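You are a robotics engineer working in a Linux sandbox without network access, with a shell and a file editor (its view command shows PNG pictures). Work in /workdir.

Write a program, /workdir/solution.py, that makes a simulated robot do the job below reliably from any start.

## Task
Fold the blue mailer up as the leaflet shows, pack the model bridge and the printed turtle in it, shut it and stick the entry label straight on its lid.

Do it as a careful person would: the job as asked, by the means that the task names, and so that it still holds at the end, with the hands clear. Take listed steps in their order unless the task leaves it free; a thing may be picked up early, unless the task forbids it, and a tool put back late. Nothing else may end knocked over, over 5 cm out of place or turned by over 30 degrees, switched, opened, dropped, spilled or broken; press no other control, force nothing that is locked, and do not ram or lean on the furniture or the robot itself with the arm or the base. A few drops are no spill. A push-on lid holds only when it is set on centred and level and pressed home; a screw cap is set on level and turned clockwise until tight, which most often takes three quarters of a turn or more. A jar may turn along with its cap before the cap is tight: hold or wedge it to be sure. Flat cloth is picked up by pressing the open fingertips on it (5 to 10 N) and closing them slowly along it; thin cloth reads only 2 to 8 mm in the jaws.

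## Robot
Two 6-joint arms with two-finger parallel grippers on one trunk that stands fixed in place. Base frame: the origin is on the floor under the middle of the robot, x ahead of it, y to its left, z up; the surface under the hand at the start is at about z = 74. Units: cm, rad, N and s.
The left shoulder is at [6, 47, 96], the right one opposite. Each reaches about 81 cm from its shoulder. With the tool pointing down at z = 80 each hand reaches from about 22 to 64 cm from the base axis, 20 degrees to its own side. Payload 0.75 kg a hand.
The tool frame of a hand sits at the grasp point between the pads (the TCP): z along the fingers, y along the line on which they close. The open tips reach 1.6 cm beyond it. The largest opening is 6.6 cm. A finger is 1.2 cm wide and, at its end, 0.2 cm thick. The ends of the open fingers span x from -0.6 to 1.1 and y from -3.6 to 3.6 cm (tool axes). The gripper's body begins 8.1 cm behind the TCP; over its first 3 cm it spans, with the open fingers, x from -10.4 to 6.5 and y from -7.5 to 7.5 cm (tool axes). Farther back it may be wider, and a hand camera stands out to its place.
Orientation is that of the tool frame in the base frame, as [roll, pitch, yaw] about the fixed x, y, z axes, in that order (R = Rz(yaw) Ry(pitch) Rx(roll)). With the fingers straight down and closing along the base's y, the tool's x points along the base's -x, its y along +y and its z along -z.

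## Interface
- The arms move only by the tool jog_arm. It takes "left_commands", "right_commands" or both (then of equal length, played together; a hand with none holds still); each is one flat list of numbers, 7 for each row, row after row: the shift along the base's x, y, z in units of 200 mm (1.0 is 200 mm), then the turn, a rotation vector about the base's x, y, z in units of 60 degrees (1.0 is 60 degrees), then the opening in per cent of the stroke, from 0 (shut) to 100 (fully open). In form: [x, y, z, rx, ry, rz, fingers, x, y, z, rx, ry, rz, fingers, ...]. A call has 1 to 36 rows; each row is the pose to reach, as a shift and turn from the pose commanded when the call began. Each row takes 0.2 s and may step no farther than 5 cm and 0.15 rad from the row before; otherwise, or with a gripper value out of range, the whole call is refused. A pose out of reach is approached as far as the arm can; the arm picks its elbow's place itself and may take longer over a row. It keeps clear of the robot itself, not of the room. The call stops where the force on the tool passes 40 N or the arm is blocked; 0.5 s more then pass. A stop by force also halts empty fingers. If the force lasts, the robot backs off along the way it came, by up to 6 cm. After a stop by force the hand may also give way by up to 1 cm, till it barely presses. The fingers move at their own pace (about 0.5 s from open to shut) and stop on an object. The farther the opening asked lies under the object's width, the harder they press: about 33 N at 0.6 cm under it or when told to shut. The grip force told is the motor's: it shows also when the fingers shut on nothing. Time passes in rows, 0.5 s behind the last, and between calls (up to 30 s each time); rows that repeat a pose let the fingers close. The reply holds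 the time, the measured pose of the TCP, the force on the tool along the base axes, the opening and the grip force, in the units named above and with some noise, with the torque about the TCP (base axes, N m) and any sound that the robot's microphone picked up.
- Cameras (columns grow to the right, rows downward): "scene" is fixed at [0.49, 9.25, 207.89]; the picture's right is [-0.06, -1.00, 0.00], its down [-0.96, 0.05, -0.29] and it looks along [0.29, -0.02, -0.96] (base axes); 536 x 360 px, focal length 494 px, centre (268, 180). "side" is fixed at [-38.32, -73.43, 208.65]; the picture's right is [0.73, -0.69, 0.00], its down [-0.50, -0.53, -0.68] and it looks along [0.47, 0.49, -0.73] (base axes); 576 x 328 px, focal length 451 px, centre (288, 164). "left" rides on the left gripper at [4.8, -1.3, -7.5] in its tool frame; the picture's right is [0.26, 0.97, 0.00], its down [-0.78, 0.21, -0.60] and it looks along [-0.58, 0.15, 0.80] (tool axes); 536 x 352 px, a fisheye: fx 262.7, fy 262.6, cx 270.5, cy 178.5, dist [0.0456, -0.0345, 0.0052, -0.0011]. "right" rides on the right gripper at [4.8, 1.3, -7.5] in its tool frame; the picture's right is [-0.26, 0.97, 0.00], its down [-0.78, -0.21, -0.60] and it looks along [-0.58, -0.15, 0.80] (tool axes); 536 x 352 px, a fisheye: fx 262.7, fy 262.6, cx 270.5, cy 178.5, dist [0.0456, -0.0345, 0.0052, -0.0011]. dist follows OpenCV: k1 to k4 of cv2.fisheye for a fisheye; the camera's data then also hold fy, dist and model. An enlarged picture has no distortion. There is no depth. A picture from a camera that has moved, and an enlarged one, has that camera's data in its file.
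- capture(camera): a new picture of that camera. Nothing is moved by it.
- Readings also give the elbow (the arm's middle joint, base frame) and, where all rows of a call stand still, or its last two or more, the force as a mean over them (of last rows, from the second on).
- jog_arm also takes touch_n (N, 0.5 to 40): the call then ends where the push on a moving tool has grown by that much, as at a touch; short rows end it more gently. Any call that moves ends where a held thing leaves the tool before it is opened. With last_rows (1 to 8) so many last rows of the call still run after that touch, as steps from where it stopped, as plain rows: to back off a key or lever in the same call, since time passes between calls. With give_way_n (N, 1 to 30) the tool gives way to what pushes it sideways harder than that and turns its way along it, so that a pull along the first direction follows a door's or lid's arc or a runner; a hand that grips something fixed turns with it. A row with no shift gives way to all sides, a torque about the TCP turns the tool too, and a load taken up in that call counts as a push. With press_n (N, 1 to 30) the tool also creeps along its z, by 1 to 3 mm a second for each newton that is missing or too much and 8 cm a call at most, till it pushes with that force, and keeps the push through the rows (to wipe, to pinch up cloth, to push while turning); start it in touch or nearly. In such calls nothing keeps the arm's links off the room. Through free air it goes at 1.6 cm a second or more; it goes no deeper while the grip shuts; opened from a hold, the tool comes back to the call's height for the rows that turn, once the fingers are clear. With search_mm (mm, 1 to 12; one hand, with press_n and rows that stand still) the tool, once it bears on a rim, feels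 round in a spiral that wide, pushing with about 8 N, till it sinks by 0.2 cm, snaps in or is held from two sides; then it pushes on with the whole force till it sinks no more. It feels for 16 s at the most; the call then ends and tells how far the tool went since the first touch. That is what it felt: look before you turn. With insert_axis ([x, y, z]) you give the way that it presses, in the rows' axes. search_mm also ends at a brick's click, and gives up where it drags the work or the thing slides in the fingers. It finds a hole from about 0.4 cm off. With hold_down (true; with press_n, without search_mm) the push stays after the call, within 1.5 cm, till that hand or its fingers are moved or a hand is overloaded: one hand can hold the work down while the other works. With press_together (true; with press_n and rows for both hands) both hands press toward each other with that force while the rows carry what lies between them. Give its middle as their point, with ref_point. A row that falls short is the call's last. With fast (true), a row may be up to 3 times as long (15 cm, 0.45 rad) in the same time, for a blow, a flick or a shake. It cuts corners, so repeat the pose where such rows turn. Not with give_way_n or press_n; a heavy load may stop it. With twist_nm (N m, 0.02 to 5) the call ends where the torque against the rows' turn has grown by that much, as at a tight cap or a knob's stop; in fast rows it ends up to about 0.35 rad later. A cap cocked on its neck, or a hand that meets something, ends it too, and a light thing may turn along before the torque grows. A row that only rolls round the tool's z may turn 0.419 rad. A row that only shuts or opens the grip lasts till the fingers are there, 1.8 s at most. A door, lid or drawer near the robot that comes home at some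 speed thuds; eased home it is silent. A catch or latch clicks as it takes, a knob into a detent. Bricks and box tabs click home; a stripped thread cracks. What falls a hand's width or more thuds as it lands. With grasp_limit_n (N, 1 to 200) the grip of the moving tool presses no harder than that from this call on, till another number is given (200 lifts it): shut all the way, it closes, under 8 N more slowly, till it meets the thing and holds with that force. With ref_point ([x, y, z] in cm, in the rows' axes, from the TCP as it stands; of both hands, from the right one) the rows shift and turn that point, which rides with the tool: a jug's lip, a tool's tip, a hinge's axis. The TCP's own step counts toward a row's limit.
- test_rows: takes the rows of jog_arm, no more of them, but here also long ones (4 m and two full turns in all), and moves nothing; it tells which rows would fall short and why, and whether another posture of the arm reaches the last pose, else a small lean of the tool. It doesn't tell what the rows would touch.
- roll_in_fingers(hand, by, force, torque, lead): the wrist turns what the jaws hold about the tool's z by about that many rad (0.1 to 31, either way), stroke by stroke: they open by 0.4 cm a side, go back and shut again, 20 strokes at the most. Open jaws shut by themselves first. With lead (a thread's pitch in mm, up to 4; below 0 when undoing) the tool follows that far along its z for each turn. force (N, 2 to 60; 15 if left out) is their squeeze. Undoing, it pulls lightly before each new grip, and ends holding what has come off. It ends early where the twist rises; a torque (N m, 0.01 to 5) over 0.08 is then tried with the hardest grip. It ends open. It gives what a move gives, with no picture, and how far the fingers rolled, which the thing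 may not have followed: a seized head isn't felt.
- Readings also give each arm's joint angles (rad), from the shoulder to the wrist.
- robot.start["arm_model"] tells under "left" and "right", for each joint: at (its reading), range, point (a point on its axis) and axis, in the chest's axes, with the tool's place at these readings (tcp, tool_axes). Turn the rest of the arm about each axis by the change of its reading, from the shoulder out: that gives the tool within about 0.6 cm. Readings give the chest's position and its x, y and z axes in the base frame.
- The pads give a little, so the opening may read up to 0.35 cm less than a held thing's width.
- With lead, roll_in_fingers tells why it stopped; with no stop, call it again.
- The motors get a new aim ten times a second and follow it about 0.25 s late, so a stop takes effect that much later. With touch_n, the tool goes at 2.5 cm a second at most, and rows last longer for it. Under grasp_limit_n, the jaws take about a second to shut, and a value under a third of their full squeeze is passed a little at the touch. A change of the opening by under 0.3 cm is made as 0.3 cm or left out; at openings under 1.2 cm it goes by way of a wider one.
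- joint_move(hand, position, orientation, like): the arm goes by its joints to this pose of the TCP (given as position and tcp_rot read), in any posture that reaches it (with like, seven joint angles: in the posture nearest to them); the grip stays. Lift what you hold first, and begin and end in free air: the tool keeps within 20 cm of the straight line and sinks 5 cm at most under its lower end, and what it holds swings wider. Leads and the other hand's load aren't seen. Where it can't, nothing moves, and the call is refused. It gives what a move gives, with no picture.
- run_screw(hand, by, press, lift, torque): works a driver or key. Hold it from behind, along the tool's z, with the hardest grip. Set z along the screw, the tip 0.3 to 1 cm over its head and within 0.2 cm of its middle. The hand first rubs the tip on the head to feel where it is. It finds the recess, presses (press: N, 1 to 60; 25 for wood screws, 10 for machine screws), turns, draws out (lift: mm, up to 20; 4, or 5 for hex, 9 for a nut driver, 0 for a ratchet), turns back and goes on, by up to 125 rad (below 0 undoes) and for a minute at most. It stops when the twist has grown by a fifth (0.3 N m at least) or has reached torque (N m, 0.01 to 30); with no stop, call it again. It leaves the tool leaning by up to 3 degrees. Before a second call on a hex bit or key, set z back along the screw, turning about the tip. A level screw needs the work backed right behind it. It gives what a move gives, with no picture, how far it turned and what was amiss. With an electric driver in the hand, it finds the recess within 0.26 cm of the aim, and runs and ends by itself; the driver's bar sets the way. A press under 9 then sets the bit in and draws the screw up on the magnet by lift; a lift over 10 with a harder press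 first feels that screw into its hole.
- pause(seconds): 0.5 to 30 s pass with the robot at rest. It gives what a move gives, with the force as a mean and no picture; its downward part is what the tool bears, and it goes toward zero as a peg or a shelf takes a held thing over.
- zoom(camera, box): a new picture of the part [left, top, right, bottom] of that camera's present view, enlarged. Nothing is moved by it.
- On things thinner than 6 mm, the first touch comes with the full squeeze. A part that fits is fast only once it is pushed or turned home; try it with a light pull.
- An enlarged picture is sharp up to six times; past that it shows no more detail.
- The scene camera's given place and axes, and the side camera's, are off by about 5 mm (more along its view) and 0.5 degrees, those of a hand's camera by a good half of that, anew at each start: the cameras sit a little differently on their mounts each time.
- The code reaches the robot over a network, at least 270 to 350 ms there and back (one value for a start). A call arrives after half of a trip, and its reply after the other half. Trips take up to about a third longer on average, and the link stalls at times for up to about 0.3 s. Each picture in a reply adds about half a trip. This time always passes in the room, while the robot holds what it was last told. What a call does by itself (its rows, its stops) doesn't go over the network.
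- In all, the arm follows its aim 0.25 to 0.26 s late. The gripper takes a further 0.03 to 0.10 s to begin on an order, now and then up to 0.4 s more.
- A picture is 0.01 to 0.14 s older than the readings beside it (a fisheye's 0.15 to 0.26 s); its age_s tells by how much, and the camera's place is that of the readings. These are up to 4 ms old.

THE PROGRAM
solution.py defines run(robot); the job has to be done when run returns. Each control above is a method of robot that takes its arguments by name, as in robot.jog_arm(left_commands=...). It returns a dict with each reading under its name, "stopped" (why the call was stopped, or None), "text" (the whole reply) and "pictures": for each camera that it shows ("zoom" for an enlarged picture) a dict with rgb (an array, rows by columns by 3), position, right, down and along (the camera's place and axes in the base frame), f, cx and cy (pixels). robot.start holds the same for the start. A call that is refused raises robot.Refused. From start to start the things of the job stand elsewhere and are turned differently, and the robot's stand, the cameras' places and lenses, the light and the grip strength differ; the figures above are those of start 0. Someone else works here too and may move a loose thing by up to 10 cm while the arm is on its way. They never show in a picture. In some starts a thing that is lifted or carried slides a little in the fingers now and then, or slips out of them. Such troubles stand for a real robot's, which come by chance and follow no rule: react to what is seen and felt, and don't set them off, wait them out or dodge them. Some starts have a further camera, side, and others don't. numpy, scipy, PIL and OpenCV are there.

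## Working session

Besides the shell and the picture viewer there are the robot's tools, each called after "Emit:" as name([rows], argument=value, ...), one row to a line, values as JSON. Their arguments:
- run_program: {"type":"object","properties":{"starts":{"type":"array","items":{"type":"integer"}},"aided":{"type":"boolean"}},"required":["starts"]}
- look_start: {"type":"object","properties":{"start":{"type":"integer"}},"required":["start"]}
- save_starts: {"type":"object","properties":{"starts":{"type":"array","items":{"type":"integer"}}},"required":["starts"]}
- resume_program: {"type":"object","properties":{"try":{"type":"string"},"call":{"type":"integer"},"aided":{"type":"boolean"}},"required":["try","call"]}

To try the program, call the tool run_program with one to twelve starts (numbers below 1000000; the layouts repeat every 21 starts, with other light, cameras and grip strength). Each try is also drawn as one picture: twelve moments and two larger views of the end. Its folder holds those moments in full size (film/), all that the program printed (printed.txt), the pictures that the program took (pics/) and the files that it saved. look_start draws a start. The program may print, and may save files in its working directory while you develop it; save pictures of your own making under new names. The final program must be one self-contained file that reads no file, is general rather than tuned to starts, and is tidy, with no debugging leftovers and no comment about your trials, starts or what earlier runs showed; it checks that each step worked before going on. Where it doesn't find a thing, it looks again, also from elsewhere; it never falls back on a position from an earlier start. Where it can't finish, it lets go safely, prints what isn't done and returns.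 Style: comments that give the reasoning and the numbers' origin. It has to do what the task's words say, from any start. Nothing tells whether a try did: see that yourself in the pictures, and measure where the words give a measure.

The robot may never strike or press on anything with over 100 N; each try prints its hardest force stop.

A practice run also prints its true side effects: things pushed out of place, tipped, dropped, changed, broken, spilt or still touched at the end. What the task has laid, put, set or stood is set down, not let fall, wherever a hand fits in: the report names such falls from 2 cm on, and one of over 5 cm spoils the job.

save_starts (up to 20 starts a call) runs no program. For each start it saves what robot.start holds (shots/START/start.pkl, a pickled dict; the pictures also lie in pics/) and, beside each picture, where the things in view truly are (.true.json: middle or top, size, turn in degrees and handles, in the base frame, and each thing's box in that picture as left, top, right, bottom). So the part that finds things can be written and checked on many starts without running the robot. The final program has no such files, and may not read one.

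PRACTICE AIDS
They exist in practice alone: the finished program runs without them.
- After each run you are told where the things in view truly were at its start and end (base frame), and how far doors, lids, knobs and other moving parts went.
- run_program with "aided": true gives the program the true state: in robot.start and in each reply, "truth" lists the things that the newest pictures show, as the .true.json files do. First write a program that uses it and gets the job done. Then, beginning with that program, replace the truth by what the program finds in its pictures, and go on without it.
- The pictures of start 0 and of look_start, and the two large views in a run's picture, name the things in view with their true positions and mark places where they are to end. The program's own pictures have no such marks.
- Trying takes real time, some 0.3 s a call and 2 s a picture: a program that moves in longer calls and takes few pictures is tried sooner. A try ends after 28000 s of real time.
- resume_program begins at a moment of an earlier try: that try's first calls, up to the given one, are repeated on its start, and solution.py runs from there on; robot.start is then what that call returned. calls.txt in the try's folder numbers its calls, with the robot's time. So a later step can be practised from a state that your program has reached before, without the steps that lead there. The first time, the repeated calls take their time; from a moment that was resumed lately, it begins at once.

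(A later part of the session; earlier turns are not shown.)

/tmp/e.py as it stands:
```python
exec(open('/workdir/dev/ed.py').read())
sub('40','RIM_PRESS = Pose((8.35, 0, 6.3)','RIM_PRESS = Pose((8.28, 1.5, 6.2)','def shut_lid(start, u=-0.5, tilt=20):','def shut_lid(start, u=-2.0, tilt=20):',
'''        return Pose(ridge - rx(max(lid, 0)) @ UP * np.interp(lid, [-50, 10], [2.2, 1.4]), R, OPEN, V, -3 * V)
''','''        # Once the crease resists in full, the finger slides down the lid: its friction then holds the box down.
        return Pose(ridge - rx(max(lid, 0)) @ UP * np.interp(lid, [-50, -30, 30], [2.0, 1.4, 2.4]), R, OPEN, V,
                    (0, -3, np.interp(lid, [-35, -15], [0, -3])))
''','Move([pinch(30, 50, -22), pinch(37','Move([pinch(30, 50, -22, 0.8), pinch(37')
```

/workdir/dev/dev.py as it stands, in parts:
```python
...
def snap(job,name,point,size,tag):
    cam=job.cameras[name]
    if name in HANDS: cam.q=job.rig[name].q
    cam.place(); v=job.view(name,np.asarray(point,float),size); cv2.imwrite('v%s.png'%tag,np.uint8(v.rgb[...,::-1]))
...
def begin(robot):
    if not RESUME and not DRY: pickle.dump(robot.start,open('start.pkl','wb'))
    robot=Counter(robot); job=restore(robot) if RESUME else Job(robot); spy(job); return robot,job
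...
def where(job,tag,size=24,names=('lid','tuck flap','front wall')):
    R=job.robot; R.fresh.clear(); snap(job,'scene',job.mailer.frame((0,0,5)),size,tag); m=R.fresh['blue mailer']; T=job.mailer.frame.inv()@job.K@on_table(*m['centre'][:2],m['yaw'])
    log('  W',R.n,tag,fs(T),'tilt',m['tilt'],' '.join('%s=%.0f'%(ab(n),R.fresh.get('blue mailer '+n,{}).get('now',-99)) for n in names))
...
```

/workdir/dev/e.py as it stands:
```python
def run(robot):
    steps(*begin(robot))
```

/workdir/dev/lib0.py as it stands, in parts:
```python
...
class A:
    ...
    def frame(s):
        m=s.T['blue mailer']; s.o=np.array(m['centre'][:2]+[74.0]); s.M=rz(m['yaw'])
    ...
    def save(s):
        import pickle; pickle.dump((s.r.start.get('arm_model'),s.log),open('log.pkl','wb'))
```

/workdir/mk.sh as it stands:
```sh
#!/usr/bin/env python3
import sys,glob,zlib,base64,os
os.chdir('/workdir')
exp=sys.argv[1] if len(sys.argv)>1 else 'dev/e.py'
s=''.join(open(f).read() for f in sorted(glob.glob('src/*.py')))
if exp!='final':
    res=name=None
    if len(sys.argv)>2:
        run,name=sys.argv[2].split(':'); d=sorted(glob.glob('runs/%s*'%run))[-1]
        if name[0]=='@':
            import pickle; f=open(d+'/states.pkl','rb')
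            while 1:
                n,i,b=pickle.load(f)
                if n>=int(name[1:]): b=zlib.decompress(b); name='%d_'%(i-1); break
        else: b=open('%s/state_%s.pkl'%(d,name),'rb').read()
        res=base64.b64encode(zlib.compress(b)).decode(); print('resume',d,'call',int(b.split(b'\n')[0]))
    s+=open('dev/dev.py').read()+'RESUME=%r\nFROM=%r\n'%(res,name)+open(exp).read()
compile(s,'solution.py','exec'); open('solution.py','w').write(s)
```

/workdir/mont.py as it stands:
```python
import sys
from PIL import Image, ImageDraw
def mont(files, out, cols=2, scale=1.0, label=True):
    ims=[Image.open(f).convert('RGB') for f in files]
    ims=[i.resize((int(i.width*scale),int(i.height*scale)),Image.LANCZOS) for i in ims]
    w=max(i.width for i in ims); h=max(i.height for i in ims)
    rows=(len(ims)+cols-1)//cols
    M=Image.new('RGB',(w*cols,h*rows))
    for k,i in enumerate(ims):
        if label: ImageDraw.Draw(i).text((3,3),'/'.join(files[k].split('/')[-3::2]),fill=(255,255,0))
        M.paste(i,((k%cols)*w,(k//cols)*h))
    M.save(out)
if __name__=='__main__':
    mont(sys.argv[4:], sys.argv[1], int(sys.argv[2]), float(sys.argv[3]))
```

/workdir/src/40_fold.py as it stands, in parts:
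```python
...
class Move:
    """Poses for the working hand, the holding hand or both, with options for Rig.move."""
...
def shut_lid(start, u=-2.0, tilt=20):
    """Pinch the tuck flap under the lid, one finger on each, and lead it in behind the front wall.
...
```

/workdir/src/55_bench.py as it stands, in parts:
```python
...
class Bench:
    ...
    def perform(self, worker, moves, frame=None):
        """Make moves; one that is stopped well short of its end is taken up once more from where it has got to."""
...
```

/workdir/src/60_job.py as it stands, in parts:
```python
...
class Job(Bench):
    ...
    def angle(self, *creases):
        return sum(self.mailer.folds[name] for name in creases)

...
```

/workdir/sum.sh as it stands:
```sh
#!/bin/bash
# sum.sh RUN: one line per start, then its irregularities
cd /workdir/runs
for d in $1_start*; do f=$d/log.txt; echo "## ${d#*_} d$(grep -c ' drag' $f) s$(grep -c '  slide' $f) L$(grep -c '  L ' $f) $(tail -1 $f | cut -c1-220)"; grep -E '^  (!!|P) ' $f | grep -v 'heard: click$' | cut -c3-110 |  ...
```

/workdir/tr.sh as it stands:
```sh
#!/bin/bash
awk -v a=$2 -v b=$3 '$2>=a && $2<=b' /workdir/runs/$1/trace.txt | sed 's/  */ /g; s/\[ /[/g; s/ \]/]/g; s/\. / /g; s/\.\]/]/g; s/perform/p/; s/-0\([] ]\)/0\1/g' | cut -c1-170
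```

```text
truly, parts that move: blue mailer right back ear turns from 90 (shut) to 0 (open) degrees: 0 at the start, -77 to 157.4 on the way, 89.4 at the end; blue mailer right lid wing turns from 90 (shut) to 0 (open) degrees: 0 at the start, -6.4 to 153.8 on the way, 91.6 at the end; blue mailer right wall top turns from 90 (shut) to 0 (open) degrees: -0 at the start, -0.2 to 93 on the way, 91.5 at the end; blue mailer right outer wall turns from 90 (shut) to 0 (open) degrees: -0 at the start, -0 to 90.4 on the way, 89.5 at the end; blue mailer right inner wall turns from 90 (shut) to 0 (open) degrees: -0 at the start, -0 to 110.5 on the way, 87.7 at the end; blue mailer back wall turns from 90 (shut) to 0 (open) degrees: -0 at the start, -0 to 160.8 on the way, 91.3 at the end; blue mailer lid turns from 90 (shut) to 0 (open) degrees: -0 at the start, -98.3 to 91.5 on the way, 91.5 at the end; blue mailer left back ear turns from 90 (shut) to 0 (open) degrees: 0 at the start, -78.1 to 157.1 on the way, 89.4 at the end

start 110: the program ran to its end; ended at 1511 s after 662 calls; force stops 0; side effects: none; picture: runs/116_start110/film.png
truly, at the start (base frame, cm): blue mailer middle [38.4, 15.2, 74.1], turned 102.0 degrees; model bridge middle [47.6, 39.3, 74.9], turned 4.0 degrees; blue mailer inside top [38.0, 15.1, 74.3], turned 102.0 degrees; printed turtle middle [21.9, 32.7, 74.8], turned -99.0 degrees; entry label middle [43.3, -12.6, 81.5], turned -79.0 degrees; blue mailer left lid wing middle [25.8, 2.6, 74.1], turned to 0.0 degrees (shut 90.0, open 0.0); blue mailer left back ear middle [33.3, 3.4, 74.1], turned to 0.0 degrees (shut 90.0, open 0.0); blue mailer lid middle [23.8, 12.1, 74.1], turned to -0.0 degrees (shut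 90.0, open 0.0); blue mailer left outer wall middle [40.7, 3.7, 74.1], turned to -0.0 degrees (shut 90.0, open 0.0); blue mailer back wall middle [31.0, 13.6, 74.1], turned to -0.0 degrees (shut 90.0, open 0.0); blue mailer left wall top middle [41.4, 0.6, 74.1], turned to -0.0 degrees (shut 90.0, open 0.0); blue mailer left inner wall middle [42.0, -2.4, 74.1], turned to -0.0 degrees (shut 90.0, open 0.0); blue mailer tuck flap middle [17.0, 10.7, 74.1], turned to -0.0 degrees (shut 90.0, open 0.0); blue mailer right inner wall middle [34.7, 32.8, 74.1], turned to -0.0 degrees (shut 90.0, open 0.0); blue mailer right wall top middle [35.3, 29.7, 74.1], turned to -0.0 degrees (shut 90.0, open 0.0); blue mailer right outer wall middle [36.0, 26.6, 74.1], turned to -0.0 degrees (shut 90.0, open 0.0)
truly, at the end (base frame, cm): blue mailer middle [28.5, 2.1, 74.1], turned -97.0 degrees; model bridge middle [29.2, 5.1, 75.2], turned 82.0 degrees; blue mailer inside top [28.9, 2.1, 74.3], turned -97.0 degrees; printed turtle middle [29.1, -1.8, 75.1], turned -7.0 degrees; entry label middle [43.3, -12.6, 81.5], turned -79.0 degrees; blue mailer left lid wing middle [32.1, 9.5, 84.3], turned to 87.8 degrees (shut 90.0, open 0.0); blue mailer tuck flap middle [31.0, 1.8, 90.0], turned to 63.4 degrees (shut 90.0, open 0.0); blue mailer lid middle [33.1, 1.6, 84.3], turned to -1.3 degrees (shut 90.0, open 0.0); blue mailer left wall top middle [29.5, 10.6, 79.8], turned to 91.3 degrees (shut 90.0, open 0.0); blue mailer left back ear middle [32.1, 10.3, 76.8], turned to 89.4 degrees (shut 90.0, open 0.0); blue mailer left outer wall middle [29.6, 10.9, 77.0], turned to 89.5 degrees (shut 90.0, open 0.0); blue mailer left inner wall middle [29.5, 10.2, 77.1], turned to 88.0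 degrees (shut 90.0, open 0.0); leaflet middle [67.4, 8.9, 87.3], turned -84.0 degrees; blue mailer back wall middle [33.1, 1.6, 77.0], turned to 90.4 degrees (shut 90.0, open 0.0); blue mailer right lid wing middle [30.2, -5.9, 84.4], turned to 88.3 degrees (shut 90.0, open 0.0); blue mailer left front ear middle [26.9, 10.9, 76.8], turned to 89.4 degrees (shut 90.0, open 0.0)
truly, parts that move: blue mailer left lid wing turns from 90 (shut) to 0 (open) degrees: 0 at the start, 0 to 149.2 on the way, 87.8 at the end; blue mailer left back ear turns from 90 (shut) to 0 (open) degrees: 0 at the start, -77.6 to 152.5 on the way, 89.4 at the end; blue mailer lid turns from 90 (shut) to 0 (open) degrees: -0 at the start, -99.7 to 33 on the way, -1.3 at the end; blue mailer left outer wall turns from 90 (shut) to 0 (open) degrees: -0 at the start, -0.1 to 90.4 on the way, 89.5 at the end; blue mailer back wall turns from 90 (shut) to 0 (open) degrees: -0 at the start, -0 to 160.7 on the way, 90.4 at the end; blue mailer left wall top turns from 90 (shut) to 0 (open) degrees: -0 at the start, -0.2 to 98.8 on the way, 91.3 at the end; blue mailer left inner wall turns from 90 (shut) to 0 (open) degrees: -0 at the start, -0 to 110.4 on the way, 88 at the end; blue mailer tuck flap turns from 90 (shut) to 0 (open) degrees: -0 at the start, -0 to 123.5 on the way, 63.4 at the end

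start 112: the program ran to its end; ended at 1406 s after 609 calls; force stops 0; side effects: none; picture: runs/116_start112/film.png
truly, at the start (base frame, cm): blue mailer middle [26.9, 1.6, 74.1], turned -100.0 degrees; model bridge middle [47.2, 17.5, 74.9], turned -147.0 degrees; blue mailer inside top [27.3, 1.5, 74.3], turned -100.0 degrees; printed turtle middle [47.4, 34.8, 74.8], turned 142.0 degrees; entry label middle [30.9, -26.4, 81.5], turned -70.0 degrees; blue mailer right back ear middle [32.2, -10.0, 74.1], turned to 0.0 degrees (shut 90.0, open 0.0); blue mailer right lid wing middle [39.7, -10.6, 74.1], turned to 0.0 degrees (shut 90.0, open 0.0); blue mailer back wall middle [34.3, 0.3, 74.1], turned to -0.0 degrees (shut 90.0, open 0.0); blue mailer lid middle [41.5, -1.0, 74.1], turned to -0.0 degrees (shut 90.0, open 0.0); blue mailer right outer wall middle [24.8, -9.9, 74.1], turned to -0.0 degrees (shut 90.0, open 0.0); label feeder middle [35.4, -24.7, 77.7], turned -70.0 degrees; blue mailer right wall top middle [24.2, -13.0, 74.1], turned to -0.0 degrees (shut 90.0, open 0.0); blue mailer right inner wall middle [23.7, -16.1, 74.1], turned to -0.0 degrees (shut 90.0, open 0.0); blue mailer tuck flap middle [48.3, -2.2, 74.1], turned to -0.0 degrees (shut 90.0, open 0.0); blue mailer left inner wall middle [30.0, 19.3, 74.1], turned to -0.0 degrees (shut 90.0, open 0.0); blue mailer left wall top middle [29.5, 16.3, 74.1], turned to -0.0 degrees (shut 90.0, open 0.0)
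truly, at the end (base frame, cm): blue mailer middle [41.9, -0.3, 74.1], turned -96.0 degrees; model bridge middle [41.8, 2.4, 75.2], turned 87.0 degrees; blue mailer inside top [42.3, -0.4, 74.3], turned -96.0 degrees; printed turtle middle [41.0, -4.3, 75.1], turned 177.0 degrees; entry label middle [41.5, -2.1, 79.8], turned -96.0 degrees; label feeder middle [35.4, -24.7, 77.7], turned -69.0 degrees
truly, parts that move: blue mailer right back ear turns from 90 (shut) to 0 (open) degrees: 0 at the start, -77.4 to 163.3 on the way, 89.4 at the end; blue mailer right lid wing turns from 90 (shut) to 0 (open) degrees: 0 at the start, -7.1 to 151.6 on the way, 89.4 at the end; blue mailer back wall turns from 90 (shut) to 0 (open) degrees: -0 at the start, -0.2 to 160.6 on the way, 91.3 at the end; blue mailer lid turns from 90 (shut) to 0 (open) degrees: -0 at the start, -97.3 to 91.5 on the way, 91.5 at the end; blue mailer right outer wall turns from 90 (shut) to 0 (open) degrees: -0 at the start, -0.1 to 90.5 on the way, 89.5 at the end; blue mailer right wall top turns from 90 (shut) to 0 (open) degrees: -0 at the start, -0.2 to 92.7 on the way, 91 at the end; blue mailer right inner wall turns from 90 (shut) to 0 (open) degrees: -0 at the start, -0 to 109.8 on the way, 88.3 at the end; blue mailer tuck flap turns from 90 (shut) to 0 (open) degrees: -0 at the start, -0 to 133 on the way, 88 at the end

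start 113: the program ran to its end; ended at 1307 s after 583 calls; force stops 0; side effects: none; picture: runs/116_start113/film.png
truly, at the start (base frame, cm): blue mailer middle [40.7, -3.6, 74.1], turned -110.0 degrees; model bridge middle [57.1, 11.9, 74.9], turned 65.0 degrees; blue mailer inside top [41.1, -3.8, 74.3], turned -110.0 degrees; printed turtle middle [36.7, 25.0, 74.8], turned 46.0 degrees; entry label middle [48.6, -34.1, 81.5], turned -99.0 degrees; blue mailer right wall top middle [35.6, -17.6, 74.1], turned to -0.0 degrees (shut 90.0, open 0.0); blue mailer right outer wall middle [36.7, -14.6, 74.1], turned to -0.0 degrees (shut 90.0, open 0.0); blue mailer right inner wall middle [34.6, -20.5, 74.1], turned to -0.0 degrees (shut 90.0, open 0.0); blue mailer right back ear middle [44.0, -16.0, 74.1], turned to 0.0 degrees (shut 90.0, open 0.0); blue mailer right front ear middle [30.2, -11.0, 74.1], turned to -0.0 degrees (shut 90.0, open 0.0); blue mailer right lid wing middle [51.3, -17.8, 74.1], turned to 0.0 degrees (shut 90.0, open 0.0); blue mailer back wall middle [47.7, -6.2, 74.1], turned to -0.0 degrees (shut 90.0, open 0.0); blue mailer left front ear middle [37.3, 8.7, 74.1], turned to -0.0 degrees (shut 90.0, open 0.0); blue mailer front wall middle [33.6, -1.1, 74.1], turned to 0.0 degrees (shut 90.0, open 0.0); blue mailer lid middle [54.6, -8.6, 74.1], turned to -0.0 degrees (shut 90.0, open 0.0); label feeder middle [53.4, -34.8, 77.7], turned -99.0 degrees
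truly, at the end (base frame, cm): blue mailer middle [41.3, -4.7, 74.1], turned -70.0 degrees; model bridge middle [40.2, -2.2, 75.2], turned -70.0 degrees; blue mailer inside top [41.6, -4.6, 74.3], turned -70.0 degrees; printed turtle middle [43.1, -8.7, 75.1], turned 20.0 degrees; entry label middle [41.4, -6.4, 79.8], turned -69.0 degrees; label feeder middle [53.4, -34.8, 77.7], turned -99.0 degrees; blue mailer right front ear middle [41.7, -13.6, 76.9], turned to 89.4 degrees (shut 90.0, open 0.0); blue mailer right wall top middle [44.2, -12.7, 79.9], turned to 88.8 degrees (shut 90.0, open 0.0)
truly, parts that move: blue mailer right wall top turns from 90 (shut) to 0 (open) degrees: -0 at the start, -0.2 to 91 on the way, 88.8 at the end; blue mailer right outer wall turns from 90 (shut) to 0 (open) degrees: -0 at the start, -0 to 90.5 on the way, 89.5 at the end; blue mailer right inner wall turns from 90 (shut) to 0 (open) degrees: -0 at the start, -0 to 129.2 on the way, 90.4 at the end; blue mailer right back ear turns from 90 (shut) to 0 (open) degrees: 0 at the start, -76.1 to 154.1 on the way, 89.4 at the end; blue mailer right front ear turns from 90 (shut) to 0 (open) degrees: -0 at the start, -27.8 to 156.4 on the way, 89.4 at the end; blue mailer right lid wing turns from 90 (shut) to 0 (open) degrees: 0 at the start, -7.2 to 152.7 on the way, 90 at the end; blue mailer back wall turns from 90 (shut) to 0 (open) degrees: -0 at the start, -0 to 160.9 on the way, 91.3 at the end; blue mailer left front ear turns from 90 (shut) to 0 (open) degrees: -0 at the start, -27.8 to 159.5 on the way, 89.4 at the end

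start 114: the program ran to its end; ended at 1446 s after 615 calls; force stops 0; side effects: none; picture: runs/116_start114/film.png
truly, at the start (base frame, cm): blue mailer middle [30.5, -18.1, 74.1], turned -100.0 degrees; model bridge middle [42.2, 13.6, 74.9], turned -140.0 degrees; blue mailer inside top [30.9, -18.1, 74.3], turned -100.0 degrees; printed turtle middle [24.5, 15.7, 74.8], turned -97.0 degrees; entry label middle [45.0, -37.3, 81.5], turned -105.0 degrees; blue mailer right lid wing middle [43.5, -30.2, 74.1], turned to 0.0 degrees (shut 90.0, open 0.0); label feeder middle [49.7, -38.5, 77.7], turned -105.0 degrees; blue mailer right back ear middle [36.0, -29.6, 74.1], turned to 0.0 degrees (shut 90.0, open 0.0); blue mailer lid middle [45.1, -20.5, 74.1], turned to -0.0 degrees (shut 90.0, open 0.0); blue mailer back wall middle [37.9, -19.3, 74.1], turned to -0.0 degrees (shut 90.0, open 0.0); blue mailer right outer wall middle [28.5, -29.6, 74.1], turned to -0.0 degrees (shut 90.0, open 0.0); blue mailer left inner wall middle [33.5, -0.3, 74.1], turned to -0.0 degrees (shut 90.0, open 0.0); blue mailer right wall top middle [28.0, -32.7, 74.1], turned to -0.0 degrees (shut 90.0, open 0.0); blue mailer left wall top middle [33.0, -3.4, 74.1], turned to -0.0 degrees (shut 90.0, open 0.0); blue mailer left front ear middle [25.0, -6.5, 74.1], turned to -0.0 degrees (shut 90.0, open 0.0); blue mailer left outer wall middle [32.5, -6.5, 74.1], turned to -0.0 degrees (shut 90.0, open 0.0)
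truly, at the end (base frame, cm): blue mailer middle [38.8, -4.2, 74.1], turned -90.0 degrees; model bridge middle [38.9, -1.3, 75.2], turned 90.0 degrees; blue mailer inside top [39.2, -4.2, 74.3], turned -90.0 degrees; printed turtle middle [38.1, -7.7, 75.1], turned -179.0 degrees; entry label middle [38.6, -6.3, 79.8], turned -89.0 degrees; label feeder middle [49.7, -38.5, 77.7], turned -105.0 degrees; blue mailer right wall top middle [38.8, -12.7, 79.9], turned to 89.2 degrees (shut 90.0, open 0.0); blue mailer right front ear middle [36.2, -12.7, 76.9], turned to 89.4 degrees (shut 90.0, open 0.0); blue mailer right outer wall middle [38.8, -13.1, 77.0], turned to 89.5 degrees (shut 90.0, open 0.0); blue mailer right inner wall middle [38.8, -12.3, 77.1], turned to 90.1 degrees (shut 90.0, open 0.0); blue mailer right lid wing middle [39.0, -11.9, 77.6], turned to 90.1 degrees (shut 90.0, open 0.0); blue mailer right back ear middle [41.4, -12.7, 76.8], turned to 89.4 degrees (shut 90.0, open 0.0)
truly, parts that move: blue mailer right lid wing turns from 90 (shut) to 0 (open) degrees: 0 at the start, -7.7 to 151.4 on the way, 90.1 at the end; blue mailer right back ear turns from 90 (shut) to 0 (open) degrees: 0 at the start, -76.5 to 156.3 on the way, 89.4 at the end; blue mailer lid turns from 90 (shut) to 0 (open) degrees: -0 at the start, -98.3 to 91.5 on the way, 91.5 at the end; blue mailer back wall turns from 90 (shut) to 0 (open) degrees: -0 at the start, -0 to 160.7 on the way, 91.3 at the end; blue mailer right outer wall turns from 90 (shut) to 0 (open) degrees: -0 at the start, -0.1 to 90.5 on the way, 89.5 at the end; blue mailer left inner wall turns from 90 (shut) to 0 (open) degrees: -0 at the start, -0 to 131.8 on the way, 88 at the end; blue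 mailer right wall top turns from 90 (shut) to 0 (open) degrees: -0 at the start, -0.1 to 93.3 on the way, 89.2 at the end; blue mailer left wall top turns from 90 (shut) to 0 (open) degrees: -0 at the start, -0.2 to 93.1 on the way, 91.2 at the end

start 115: the program ran to its end; ended at 1319 s after 548 calls; force stops 0; side effects: none; picture: runs/116_start115/film.png
truly, at the start (base frame, cm): blue mailer middle [35.6, 1.7, 74.1], turned -108.0 degrees; model bridge middle [33.8, 29.3, 74.9], turned 72.0 degrees; blue mailer inside top [36.0, 1.6, 74.3], turned -108.0 degrees; printed turtle middle [47.7, 27.5, 74.8], turned 117.0 degrees; entry label middle [46.9, -26.0, 81.5], turned -79.0 degrees; blue mailer right back ear middle [39.4, -10.5, 74.1], turned to 0.0 degrees (shut 90.0, open 0.0); blue mailer right outer wall middle [32.1, -9.5, 74.1], turned to -0.0 degrees (shut 90.0, open 0.0); blue mailer right lid wing middle [46.8, -12.1, 74.1], turned to 0.0 degrees (shut 90.0, open 0.0); blue mailer right wall top middle [31.1, -12.5, 74.1], turned to -0.0 degrees (shut 90.0, open 0.0); blue mailer right inner wall middle [30.2, -15.4, 74.1], turned to -0.0 degrees (shut 90.0, open 0.0); blue mailer back wall middle [42.8, -0.6, 74.1], turned to -0.0 degrees (shut 90.0, open 0.0); label feeder middle [51.7, -25.1, 77.7], turned -79.0 degrees; blue mailer lid middle [49.8, -2.8, 74.1], turned to -0.0 degrees (shut 90.0, open 0.0); blue mailer right front ear middle [25.4, -6.1, 74.1], turned to -0.0 degrees (shut 90.0, open 0.0); blue mailer tuck flap middle [56.4, -4.9, 74.1], turned to -0.0 degrees (shut 90.0, open 0.0); blue mailer front wall middle [28.5, 4.0, 74.1], turned to 0.0 degrees (shut 90.0, open 0.0)
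truly, at the end (base frame, cm): blue mailer middle [36.9, -2.6, 74.1], turned -96.0 degrees; model bridge middle [37.6, 0.1, 75.2], turned -93.0 degrees; blue mailer inside top [37.3, -2.7, 74.3], turned -96.0 degrees; printed turtle middle [36.1, -5.9, 75.1], turned 174.0 degrees; entry label middle [36.8, -4.3, 79.8], turned -96.0 degrees; label feeder middle [51.6, -25.1, 77.7], turned -79.0 degrees; blue mailer right wall top middle [36.1, -11.1, 79.8], turned to 90.7 degrees (shut 90.0, open 0.0); blue mailer right outer wall middle [36.0, -11.4, 77.0], turned to 89.5 degrees (shut 90.0, open 0.0); blue mailer right front ear middle [33.4, -10.8, 76.9], turned to 89.4 degrees (shut 90.0, open 0.0)
truly, parts that move: blue mailer right back ear turns from 90 (shut) to 0 (open) degrees: 0 at the start, -76.7 to 158.6 on the way, 89.4 at the end; blue mailer right outer wall turns from 90 (shut) to 0 (open) degrees: -0 at the start, -0 to 90.4 on the way, 89.5 at the end; blue mailer right lid wing turns from 90 (shut) to 0 (open) degrees: 0 at the start, -6.4 to 155.2 on the way, 92.6 at the end; blue mailer right wall top turns from 90 (shut) to 0 (open) degrees: -0 at the start, -0.2 to 93 on the way, 90.7 at the end; blue mailer right inner wall turns from 90 (shut) to 0 (open) degrees: -0 at the start, -0 to 110.4 on the way, 88.6 at the end; blue mailer back wall turns from 90 (shut) to 0 (open) degrees: -0 at the start, -0 to 161 on the way, 91.3 at the end; blue mailer lid turns from 90 (shut) to 0 (open) degrees: -0 at the start, -100.8 to 91.5 on the way, 91.5 at the end; blue mailer right front ear turns from 90 (shut) to 0 (open) degrees: -0 at the start, -17.1 to 155.2 on the way, 89.4 at the end
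```

```bash
cd /workdir && ./sum.sh 116
```

```text
## start106 d5 s5 L19 == 14: call 608, 1418 s sim, 1940 real
!! 520 stopped in row 13 (right hand): the held thing left the tool; the commanded pose is now the measured 
!! 523 stopped in row 3 (right hand): the held thing left the tool; the commanded pose is now the measured o
!! 528 stopped in row 6 (right hand): the held thing left the tool; the commanded pose is now the measured o
## start107 d3 s4 L21 == 14: call 548, 1258 s sim, 1704 real
## start108 d5 s8 L20 == 14: call 630, 1441 s sim, 2002 real
!! 352 heard: click stopped in row 4 (left hand): the held thing left the tool; the commanded pose is now th
!! 538 stopped in row 13 (right hand): the held thing left the tool; the commanded pose is now the measured 
!! 543 stopped in row 12 (right hand): the held thing left the tool; the commanded pose is now the measured 
## start109 d3 s5 L19 == 14: call 566, 1334 s sim, 1824 real
!! 347 stopped in row 4 (left hand): the held thing left the tool; the commanded pose is now the measured on
## start110 d4 s10 L19 FAIL 13 shut the lid 662 Trouble('the mailer is nowhere to be seen') search:1717 < look:1793 < lid:2250
!! 628 stopped in row 13 (right hand): the held thing left the tool; the commanded pose is now the measured 
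!! 633 stopped in row 9 (right hand): the held thing left the tool; the commanded pose is now the measured o
!! 636 stopped in row 5 (right hand): the held thing left the tool; the commanded pose is now the measured o
P 649 Once more: the mailer does not look as it should.
## start112 d4 s10 L20 == 14: call 609, 1405 s sim, 2008 real
!! 527 stopped in row 3 (right hand): the held thing left the tool; the commanded pose is now the measured o
!! 531 stopped in row 12 (right hand): the held thing left the tool; the commanded pose is now the measured 
## start113 d4 s5 L19 == 14: call 583, 1306 s sim, 1772 real
!! 242 stopped in row 21 (right hand): the held thing left the tool; the commanded pose is now the measured 
!! 308 stopped in row 21 (left hand): the held thing left the tool; the commanded pose is now the measured o
!! 485 stopped in row 13 (right hand): the held thing left the tool; the commanded pose is now the measured 
!! 488 stopped in row 3 (right hand): the held thing left the tool; the commanded pose is now the measured o
!! 490 stopped in row 3 (right hand): the held thing left the tool; the commanded pose is now the measured o
!! 495 stopped in row 5 (right hand): the held thing left the tool; the commanded pose is now the measured o
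## start114 d5 s5 L20 == 14: call 615, 1444 s sim, 1920 real
## start115 d2 s7 L18 == 14: call 548, 1317 s sim, 1755 real
!! 324 stopped in row 21 (left hand): the held thing left the tool; the commanded pose is now the measured o
!! 505 stopped in row 2 (right hand): the held thing left the tool; the commanded pose is now the measured o
## start96 d3 s3 L20 == 14: call 554, 1250 s sim, 1690 real
!! 345 stopped in row 21 (left hand): the held thing left the tool; the commanded pose is now the measured o
## start97 d2 s5 L18 == 14: call 508, 1216 s sim, 1640 real
## start98 d3 s9 L18 == 14: call 575, 1376 s sim, 1901 real
```

```bash
cd /workdir; ./tr.sh 116_start110 606 662; export OMP_NUM_THREADS=1; python3 dev/rep.py 116_start110:624,644 | cut -c1-50; python3 - <<'E'
from PIL import Image
i=Image.open('/tmp/a.png'); i.resize((i.width*3//4,i.height*3//4)).save('/tmp/a.png')
E
```

```text
 L 607 (28.5 19.7 -116) a0.99 e(0.1 0.1 -0) lid=-58 rlw=91/88
 m 608 f l [-2.5 -4.5 3.4] e[0 -0.1 0.1] F[0 -1 22] g0.2 | r [63.3 29.2 22] e[0 0 0.1] F[-1 2 -4] g4.1
 m 611 f l [-2.5 -4.5 3.4] e[0 -0.1 0.1] F[1 0 21] g0.2 | r [44.5 26.7 16] e[0 0 -0.2] F[4 -2 0] g4.1
 m 612 f l [10.6 9.1 3.7] e[0 0 -0.1] F[-1 -6 3] g0.2
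 m 613 f l [10.6 9.1 3.4] e[-0.1 0.1 0.1] F[-1 -4 22] g0.2
 l 615 (36.2 2.9 -100) a0.98 e(0.1 0.3 0)
 slide 615 (36.0 3.0 -100) got (36.2 2.9 -100)
 m 617 f l [-2.6 -4.7 3.4] e[0 0.1 0.1] F[-3 -5 3] g0.2
 m 618 f l [-2.6 -4.7 8.4] e[-0.1 0.1 0.1] F[0 0 -5] g4.0
 l 620 (36.3 2.9 -100) a0.98 e(-0.1 0.3 0)
 m 621 f l [-8.3 1.5 7.4] e[0.1 -0.2 -0.1] F[-1 -5 3] g0.0 | r [6 10.8 14.4] e[0 -0.3 -0.1] F[6 -6 1] g6.4
 l 624 (36.3 3.1 -100) a0.96 e(-0.2 0.3 -0)
 m 625 f l [-8.3 1.5 7.4] e[0 -0.1 0] F[-1 -5 3] g0.0
 m 626 f l [-8.3 1.5 6.2] e[0 -0.2 -0.2] F[-1 -2 13] g0.0
 m 627 f l [-8.3 1.5 6.2] e[0 -0.1 -0.1] F[-1 -3 12] g0.0 | r [-2 -2 13.5] e[0 -0.5 -0.2] F[-5 3 3] g6.6
 !! 628 stopped in row 13 (right hand): the held thing left the tool; the commanded pose is now the measured one
 m 629 f l [-8.3 1.5 6.2] e[-0.1 -0.1 -0.2] F[1 5 3] g0.0
 m 630 f l [-8.3 1.5 6.2] e[0 -0.1 -0.2] F[2 5 3] g0.0 | r [-2 -1.4 8.9] e[0.3 1.4 0.4] F[-11 3 2] g6.1
 m 631 f l [-8.3 1.5 6.2] e[-0.1 -0.2 -0.3] F[0 3 1] g0.0 | r [-2 -0.9 8.4] e[0.6 1.8 0.3] F[-6 3 1] g3.9
 m 632 f l [-8.3 1.5 6.2] e[-0.1 -0.2 -0.3] F[1 3 1] g0.0 | r [-2 -1.3 6.7] e[0.4 1.4 0.3] F[0 1 8] g4.6
 !! 633 stopped in row 9 (right hand): the held thing left the tool; the commanded pose is now the measured one
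 m 634 f l [-8.3 1.5 6.2] e[-0.1 -0.4 -0.3] F[-1 -3 1] g0.0
 m 635 f l [-8.3 1.5 6.2] e[0 -0.4 -0.2] F[0 -1 0] g0.0 | r [-2 -3.9 6.3] e[0.6 2.7 0.3] F[1 5 18] g4.9
 !! 636 stopped in row 5 (right hand): the held thing left the tool; the commanded pose is now the measured one
 m 637 f l [-8.3 1.5 6.2] e[-0.1 -0.2 -0.3] F[0 1 -1] g0.0
 m 638 f l [-8.3 1.5 6.2] e[0 -0.2 -0.3] F[-1 0 -1] g0.0 | r [-2 -5.7 6.1] e[0 1 0.7] F[5 0 21] g4.7
 m 639 f l [-11.1 1.5 8.1] e[0 0 -0.2] F[2 5 -6] g0.0 | r [-2 -5.7 6.1] e[-0.1 0.9 0.7] F[5 0 22] g4.7
 m 640 f r [-2 -5.7 13] e[0.2 -0.1 -0.6] F[-1 1 -4] g4.7
 m 641 f r [53.9 0.3 22] e[-0.1 -0.1 -0.4] F[0 -1 -4] g4.7
 m 645 f l [-40.2 -27.8 22] e[0.1 -0.2 -0.3] F[-3 3 1] g0.0
 m 647 f r [28.1 23.5 25] e[0.1 0.1 -0.2] F[5 -2 -2] g6.3
 P 649 Once more: the mailer does not look as it should.
 m 650 f l [-44.5 -17.7 21.7] e[0 0 0] F[1 1 2] g3.5
 m 651 f r [53.9 0.3 22] e[-0.1 -0.1 -0.2] F[0 5 2] g6.3
 m 655 f r [35.2 10.7 25] e[0.1 0.2 0] F[3 -3 -2] g6.3
 m 657 f r [14.2 17 25] e[0.1 0.2 0.2] F[4 -4 -2] g6.3
 m 659 f l [-34.2 1.6 25] e[-0.1 0.1 -0.2] F[-2 -5 -3] g6.4
 m 661 f l [-15.6 13.1 25] e[0.1 0 -0.2] F[-5 -6 -2] g6.4 | r [51.2 3.8 22] e[0 -0.2 0] F[0 4 2] g0.0
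[('scene', 622), ('left', 623), ('right', 624)] fw
[('scene', 642), ('left', 643)] fw=90/90 bw=90/90 
```

View /tmp/a.png

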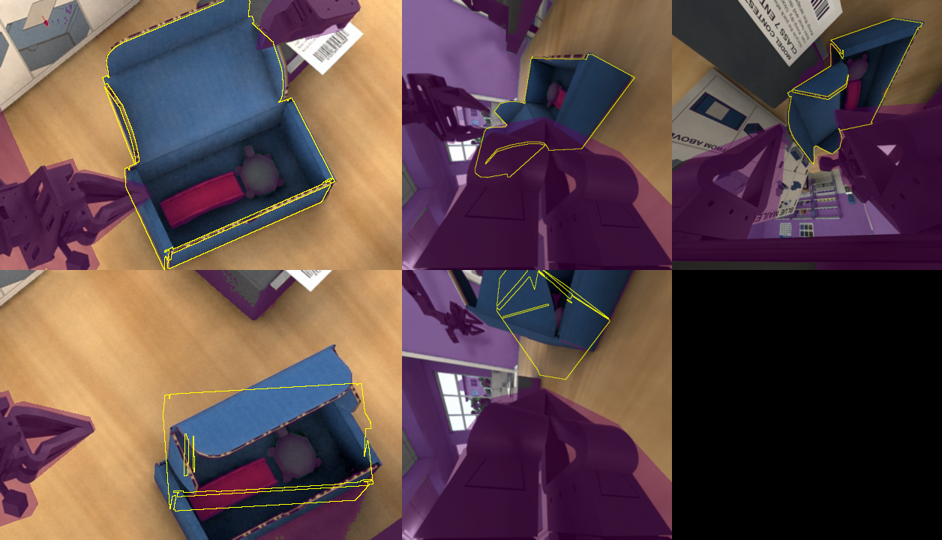

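```bash
cd /workdir && for d in runs/11[36]_*; do echo ${d:5:3}${d:14} $(grep -o "llw=[89][0-9]/[0-9]*\|llw=1[0-9][0-9]/[0-9]*" $d/log.txt | tail -1) $(grep -o "rlw=[89][0-9]/[0-9]*\|rlw=1[0-9][0-9]/[0-9]*" $d/log.txt | tail -1) $(grep -m1 -- "-1.4  8.9\]" $d/trace.txt | sed 's/.*6\.[23]\] e/e/; s/g0.0 | r [^e]*//'); done
cat > dev/x.py <<'E'
def run(robot):
    robot,job=begin(robot)
    M=shut_lid(job.angle('lid')); N=('lid','tuck flap','left lid wing','right lid wing')
    def see(t):
        where(job,t,names=N)
        for s in (-1,1): snap(job,'scene',job.mailer.frame((8*s,1,6)),7,t+'lr'[s>0])
    see('a')
    for i,p in enumerate(M[2].work):
        job.perform('right',[Move(p,step=.5)]); see('p%d'%i)
E
./mk.sh dev/x.py 116_start110:@627
```

```text
11378 llw=91/89 rlw=92/90 e[-0.1 -0.1 -0.4] F[ 1 -3 12] e[0.1 0.7 0.3] F[-11 1 1] g6.1
11379 llw=90/90 rlw=90/91 e[-0. -0.2 -0.3] F[0 0 9] e[0.3 0.3 0.3] F[-8 5 0] g6.3
11380 llw=91/90 rlw=92/91 e[-0.1 -0.1 -0.3] F[-1 -3 13] e[0.2 0.7 0.1] F[-9 3 0] g6.3
11381 llw=90/90 rlw=89/90 e[-0. -0.2 -0.2] F[ 1 -3 11] e[0.1 0.5 0. ] F[-11 3 0] g6.4
11382 llw=92/90 rlw=94/92 e[-0.1 -0.2 -0.2] F[ 0 -2 11] e[0.3 0.4 0.1] F[-7 4 -1] g6.3
11383 llw=90/90 rlw=90/89 e[-0. -0.2 -0.2] F[ 1 -1 10] e[0.2 0.7 0. ] F[-8 2 -1] g6.3
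11384 llw=92/89 rlw=90/90 e[-0. -0.2 -0.2] F[ 0 -3 10] e[0.3 0.5 0.1] F[-9 1 -1] g6.4
11385 llw=87/89 rlw=90/91 m 535 f r [-0.5 -1.4 8.9] e[ 0.8 1.9 -0.1] F[-9 6 1] g6.1
11387 llw=90/90 rlw=88/89 e[-0.3 -0.4 -1.2] F[ 0 -1 2] e[0.7 1.2 0.2] F[-8 6 0] g6.4
11389 llw=91/89 rlw=90/90 e[-0. -0.1 -0.3] F[ 1 -4 12] e[0.2 0.9 0.1] F[ 0 -2 4] g6.3
11390 llw=91/90 rlw=90/90 e[-0. -0.3 -0.2] F[-2 -2 12] e[0.3 0.4 0.1] F[-7 3 0] g6.1
11395 llw=91/91 rlw=91/91 e[ 0. -0.1 -0.1] F[ 0 -2 12] e[0.2 0.6 0.2] F[-9 3 0] g6.3
116106 llw=90/90 rlw=92/92 e[-0.1 -0.1 -0.1] F[3 5 4] e[0.1 1.3 0.7] F[-10 3 1] g6.1
116107 llw=90/90 rlw=92/90 e[-0.1 -0.3 -0.4] F[-1 -4 11] e[0.3 0.6 0.2] F[-10 3 0] g6.3
116108 llw=89/90 rlw=88/90 e[-0.1 -0.2 -0. ] F[4 5 4] e[0.7 1.3 0.9] F[-3 5 2] g6.1
116109 llw=90/90 rlw=93/92 e[-0.1 -0. 0. ] F[-1 -2 13] e[0.1 0.4 0.3] F[-9 4 0] g6.2
116110 llw=89/88 rlw=91/88 e[-0. -0.1 -0.2] F[2 5 3] e[0.3 1.4 0.4] F[-11 3 2] g6.1
116112 llw=91/89 rlw=92/90 e[-0.1 -0. -0.2] F[ 1 -4 13] e[0.1 1.3 1. ] F[-10 3 2] g6.2
116113 llw=87/88 rlw=89/90 e[-0.1 -0.2 -0.2] F[0 3 1] e[-0.1 0.8 1. ] F[-9 4 5] g6.1
116114 llw=88/89 rlw=91/90 e[ 0. -0.1 0. ] F[-2 -3 14] e[0.3 0.5 0.3] F[-8 3 -2] g6.3
116115 llw=90/89 rlw=90/93 e[-0.1 -0.1 -0. ] F[-2 -3 13] e[0.2 0.4 0.1] F[-8 3 0] g6.2
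11696 llw=91/91 rlw=92/91 e[-0. -0. -0.1] F[-1 -1 10] e[0.3 0.3 0.1] F[-7 2 1] g6.3
11697 llw=92/90 rlw=91/90 e[-0.1 -0.1 -0.2] F[ 0 -1 10] e[0.2 0.4 0.2] F[-9 5 0] g6.3
11698 llw=90/90 rlw=90/91 e[-0. -0.2 -0.1] F[-2 -3 13] e[ 0.3 0.5 -0.1] F[-7 4 -1] g6.1
resume runs/116_start110 call 627
```

Emit:
resume_program(try="116_start110", call=627, aided=true)

```text
start 110: the program ran to its end; ended at 1448 s after 19 calls; force stops 0; side effects: cp box lid is still touched; cp box left roll is still touched; picture: runs/117_start110/film.png
truly, at the start (base frame, cm): blue mailer middle [38.4, 15.2, 74.1], turned 102.0 degrees; model bridge middle [47.6, 39.3, 74.9], turned 4.0 degrees; blue mailer inside top [38.0, 15.1, 74.3], turned 102.0 degrees; printed turtle middle [21.9, 32.7, 74.8], turned -99.0 degrees; entry label middle [43.3, -12.6, 81.5], turned -79.0 degrees; blue mailer left lid wing middle [25.8, 2.6, 74.1], turned to 0.0 degrees (shut 90.0, open 0.0); blue mailer left back ear middle [33.3, 3.4, 74.1], turned to 0.0 degrees (shut 90.0, open 0.0); blue mailer lid middle [23.8, 12.1, 74.1], turned to -0.0 degrees (shut 90.0, open 0.0); blue mailer left outer wall middle [40.7, 3.7, 74.1], turned to -0.0 degrees (shut 90.0, open 0.0); blue mailer back wall middle [31.0, 13.6, 74.1], turned to -0.0 degrees (shut 90.0, open 0.0); blue mailer left wall top middle [41.4, 0.6, 74.1], turned to -0.0 degrees (shut 90.0, open 0.0); blue mailer left inner wall middle [42.0, -2.4, 74.1], turned to -0.0 degrees (shut 90.0, open 0.0); blue mailer tuck flap middle [17.0, 10.7, 74.1], turned to -0.0 degrees (shut 90.0, open 0.0); blue mailer right inner wall middle [34.7, 32.8, 74.1], turned to -0.0 degrees (shut 90.0, open 0.0); blue mailer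 right wall top middle [35.3, 29.7, 74.1], turned to -0.0 degrees (shut 90.0, open 0.0); blue mailer right outer wall middle [36.0, 26.6, 74.1], turned to -0.0 degrees (shut 90.0, open 0.0)
truly, at the end (base frame, cm): blue mailer middle [36.4, 2.6, 74.1], turned -101.0 degrees; model bridge middle [37.0, 5.2, 75.2], turned 79.0 degrees; blue mailer inside top [36.8, 2.5, 74.3], turned -101.0 degrees; printed turtle middle [36.5, -1.3, 75.1], turned -12.0 degrees; entry label middle [43.3, -12.6, 81.5], turned -79.0 degrees; blue mailer left wall top middle [37.9, 10.9, 79.8], turned to 91.6 degrees (shut 90.0, open 0.0); blue mailer lid middle [39.4, 2.0, 84.1], turned to 18.2 degrees (shut 90.0, open 0.0); blue mailer left lid wing middle [38.9, 10.0, 83.4], turned to 87.9 degrees (shut 90.0, open 0.0); blue mailer left outer wall middle [38.0, 11.3, 77.0], turned to 89.6 degrees (shut 90.0, open 0.0); blue mailer left back ear middle [40.5, 10.4, 76.8], turned to 89.4 degrees (shut 90.0, open 0.0); blue mailer tuck flap middle [35.6, 2.7, 89.0], turned to 55.3 degrees (shut 90.0, open 0.0); blue mailer left inner wall middle [37.9, 10.6, 77.1], turned to 87.7 degrees (shut 90.0, open 0.0); blue mailer left front ear middle [35.4, 11.4, 76.8], turned to 89.4 degrees (shut 90.0, open 0.0); blue mailer right lid wing middle [36.1, -5.3, 83.4], turned to 88.4 degrees (shut 90.0, open 0.0); blue mailer back wall middle [40.9, 1.7, 77.0], turned to 90.9 degrees (shut 90.0, open 0.0); blue mailer front wall middle [31.8, 3.4, 77.0], turned to 90.2 degrees (shut 90.0, open 0.0)
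truly, parts that move: blue mailer left lid wing turns from 90 (shut) to 0 (open) degrees: 0 at the start, 0 to 149.2 on the way, 87.9 at the end; blue mailer left back ear turns from 90 (shut) to 0 (open) degrees: 0 at the start, -77.6 to 152.5 on the way, 89.4 at the end; blue mailer lid turns from 90 (shut) to 0 (open) degrees: -0 at the start, -99.7 to 33.2 on the way, 18.2 at the end; blue mailer left outer wall turns from 90 (shut) to 0 (open) degrees: -0 at the start, -0.1 to 90.4 on the way, 89.6 at the end; blue mailer back wall turns from 90 (shut) to 0 (open) degrees: -0 at the start, -0 to 160.7 on the way, 90.9 at the end; blue mailer left wall top turns from 90 (shut) to 0 (open) degrees: -0 at the start, -0.2 to 98.8 on the way, 91.6 at the end; blue mailer left inner wall turns from 90 (shut) to 0 (open) degrees: -0 at the start, -0 to 110.4 on the way, 87.7 at the end; blue mailer tuck flap turns from 90 (shut) to 0 (open) degrees: -0 at the start, -0 to 104.5 on the way, 55.3 at the end
```

```bash
cd /workdir && ./tr.sh 117_start110 0 999; cd runs/117_start110; python3 ../../mont.py /tmp/a.png 3 0.6 val.png va.png var.png vp1l.png vp1.png vp1r.png
```

```text
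 W 628 a (0.2 -0.3 -1) tilt 0 lid=33 tf=40 llw=88 rlw=88
 m 631 f l [-8.3 1.5 6.2] e[-0.1 0 -0.1] F[-1 -3 12] g0.0 | r [-2 -1.5 12.9] e[-0.1 0.9 1.1] F[2 1 13] g6.1
 W 632 p0 (0.1 -0.3 -1) tilt 0 lid=18 tf=61 llw=88 rlw=88
 m 635 f l [-8.3 1.5 6.2] e[-0.1 -0.1 -0.1] F[-1 -3 12] g0.0 | r [-2 -1.7 11.3] e[0 1 1.6] F[-5 4 9] g6.3
 W 636 p1 (0.1 -0.3 -1) tilt 0 lid=19 tf=71 llw=88 rlw=88
 m 639 f l [-8.3 1.5 6.2] e[-0.1 -0.1 -0.2] F[-1 -3 13] g0.0 | r [-2 -1.7 9.8] e[0.1 1.1 1] F[-9 4 4] g6.6
 W 640 p2 (0.1 -0.3 -1) tilt 0 lid=22 tf=85 llw=88 rlw=88
 m 643 f l [-8.3 1.5 6.2] e[-0.1 -0.1 -0.2] F[-1 -3 11] g0.0 | r [-2 -1.4 8.9] e[0.4 1.5 0.4] F[-11 4 2] g6.1
 W 644 p3 (0.1 -0.3 -1) tilt 0 lid=20 tf=87 llw=88 rlw=88
```

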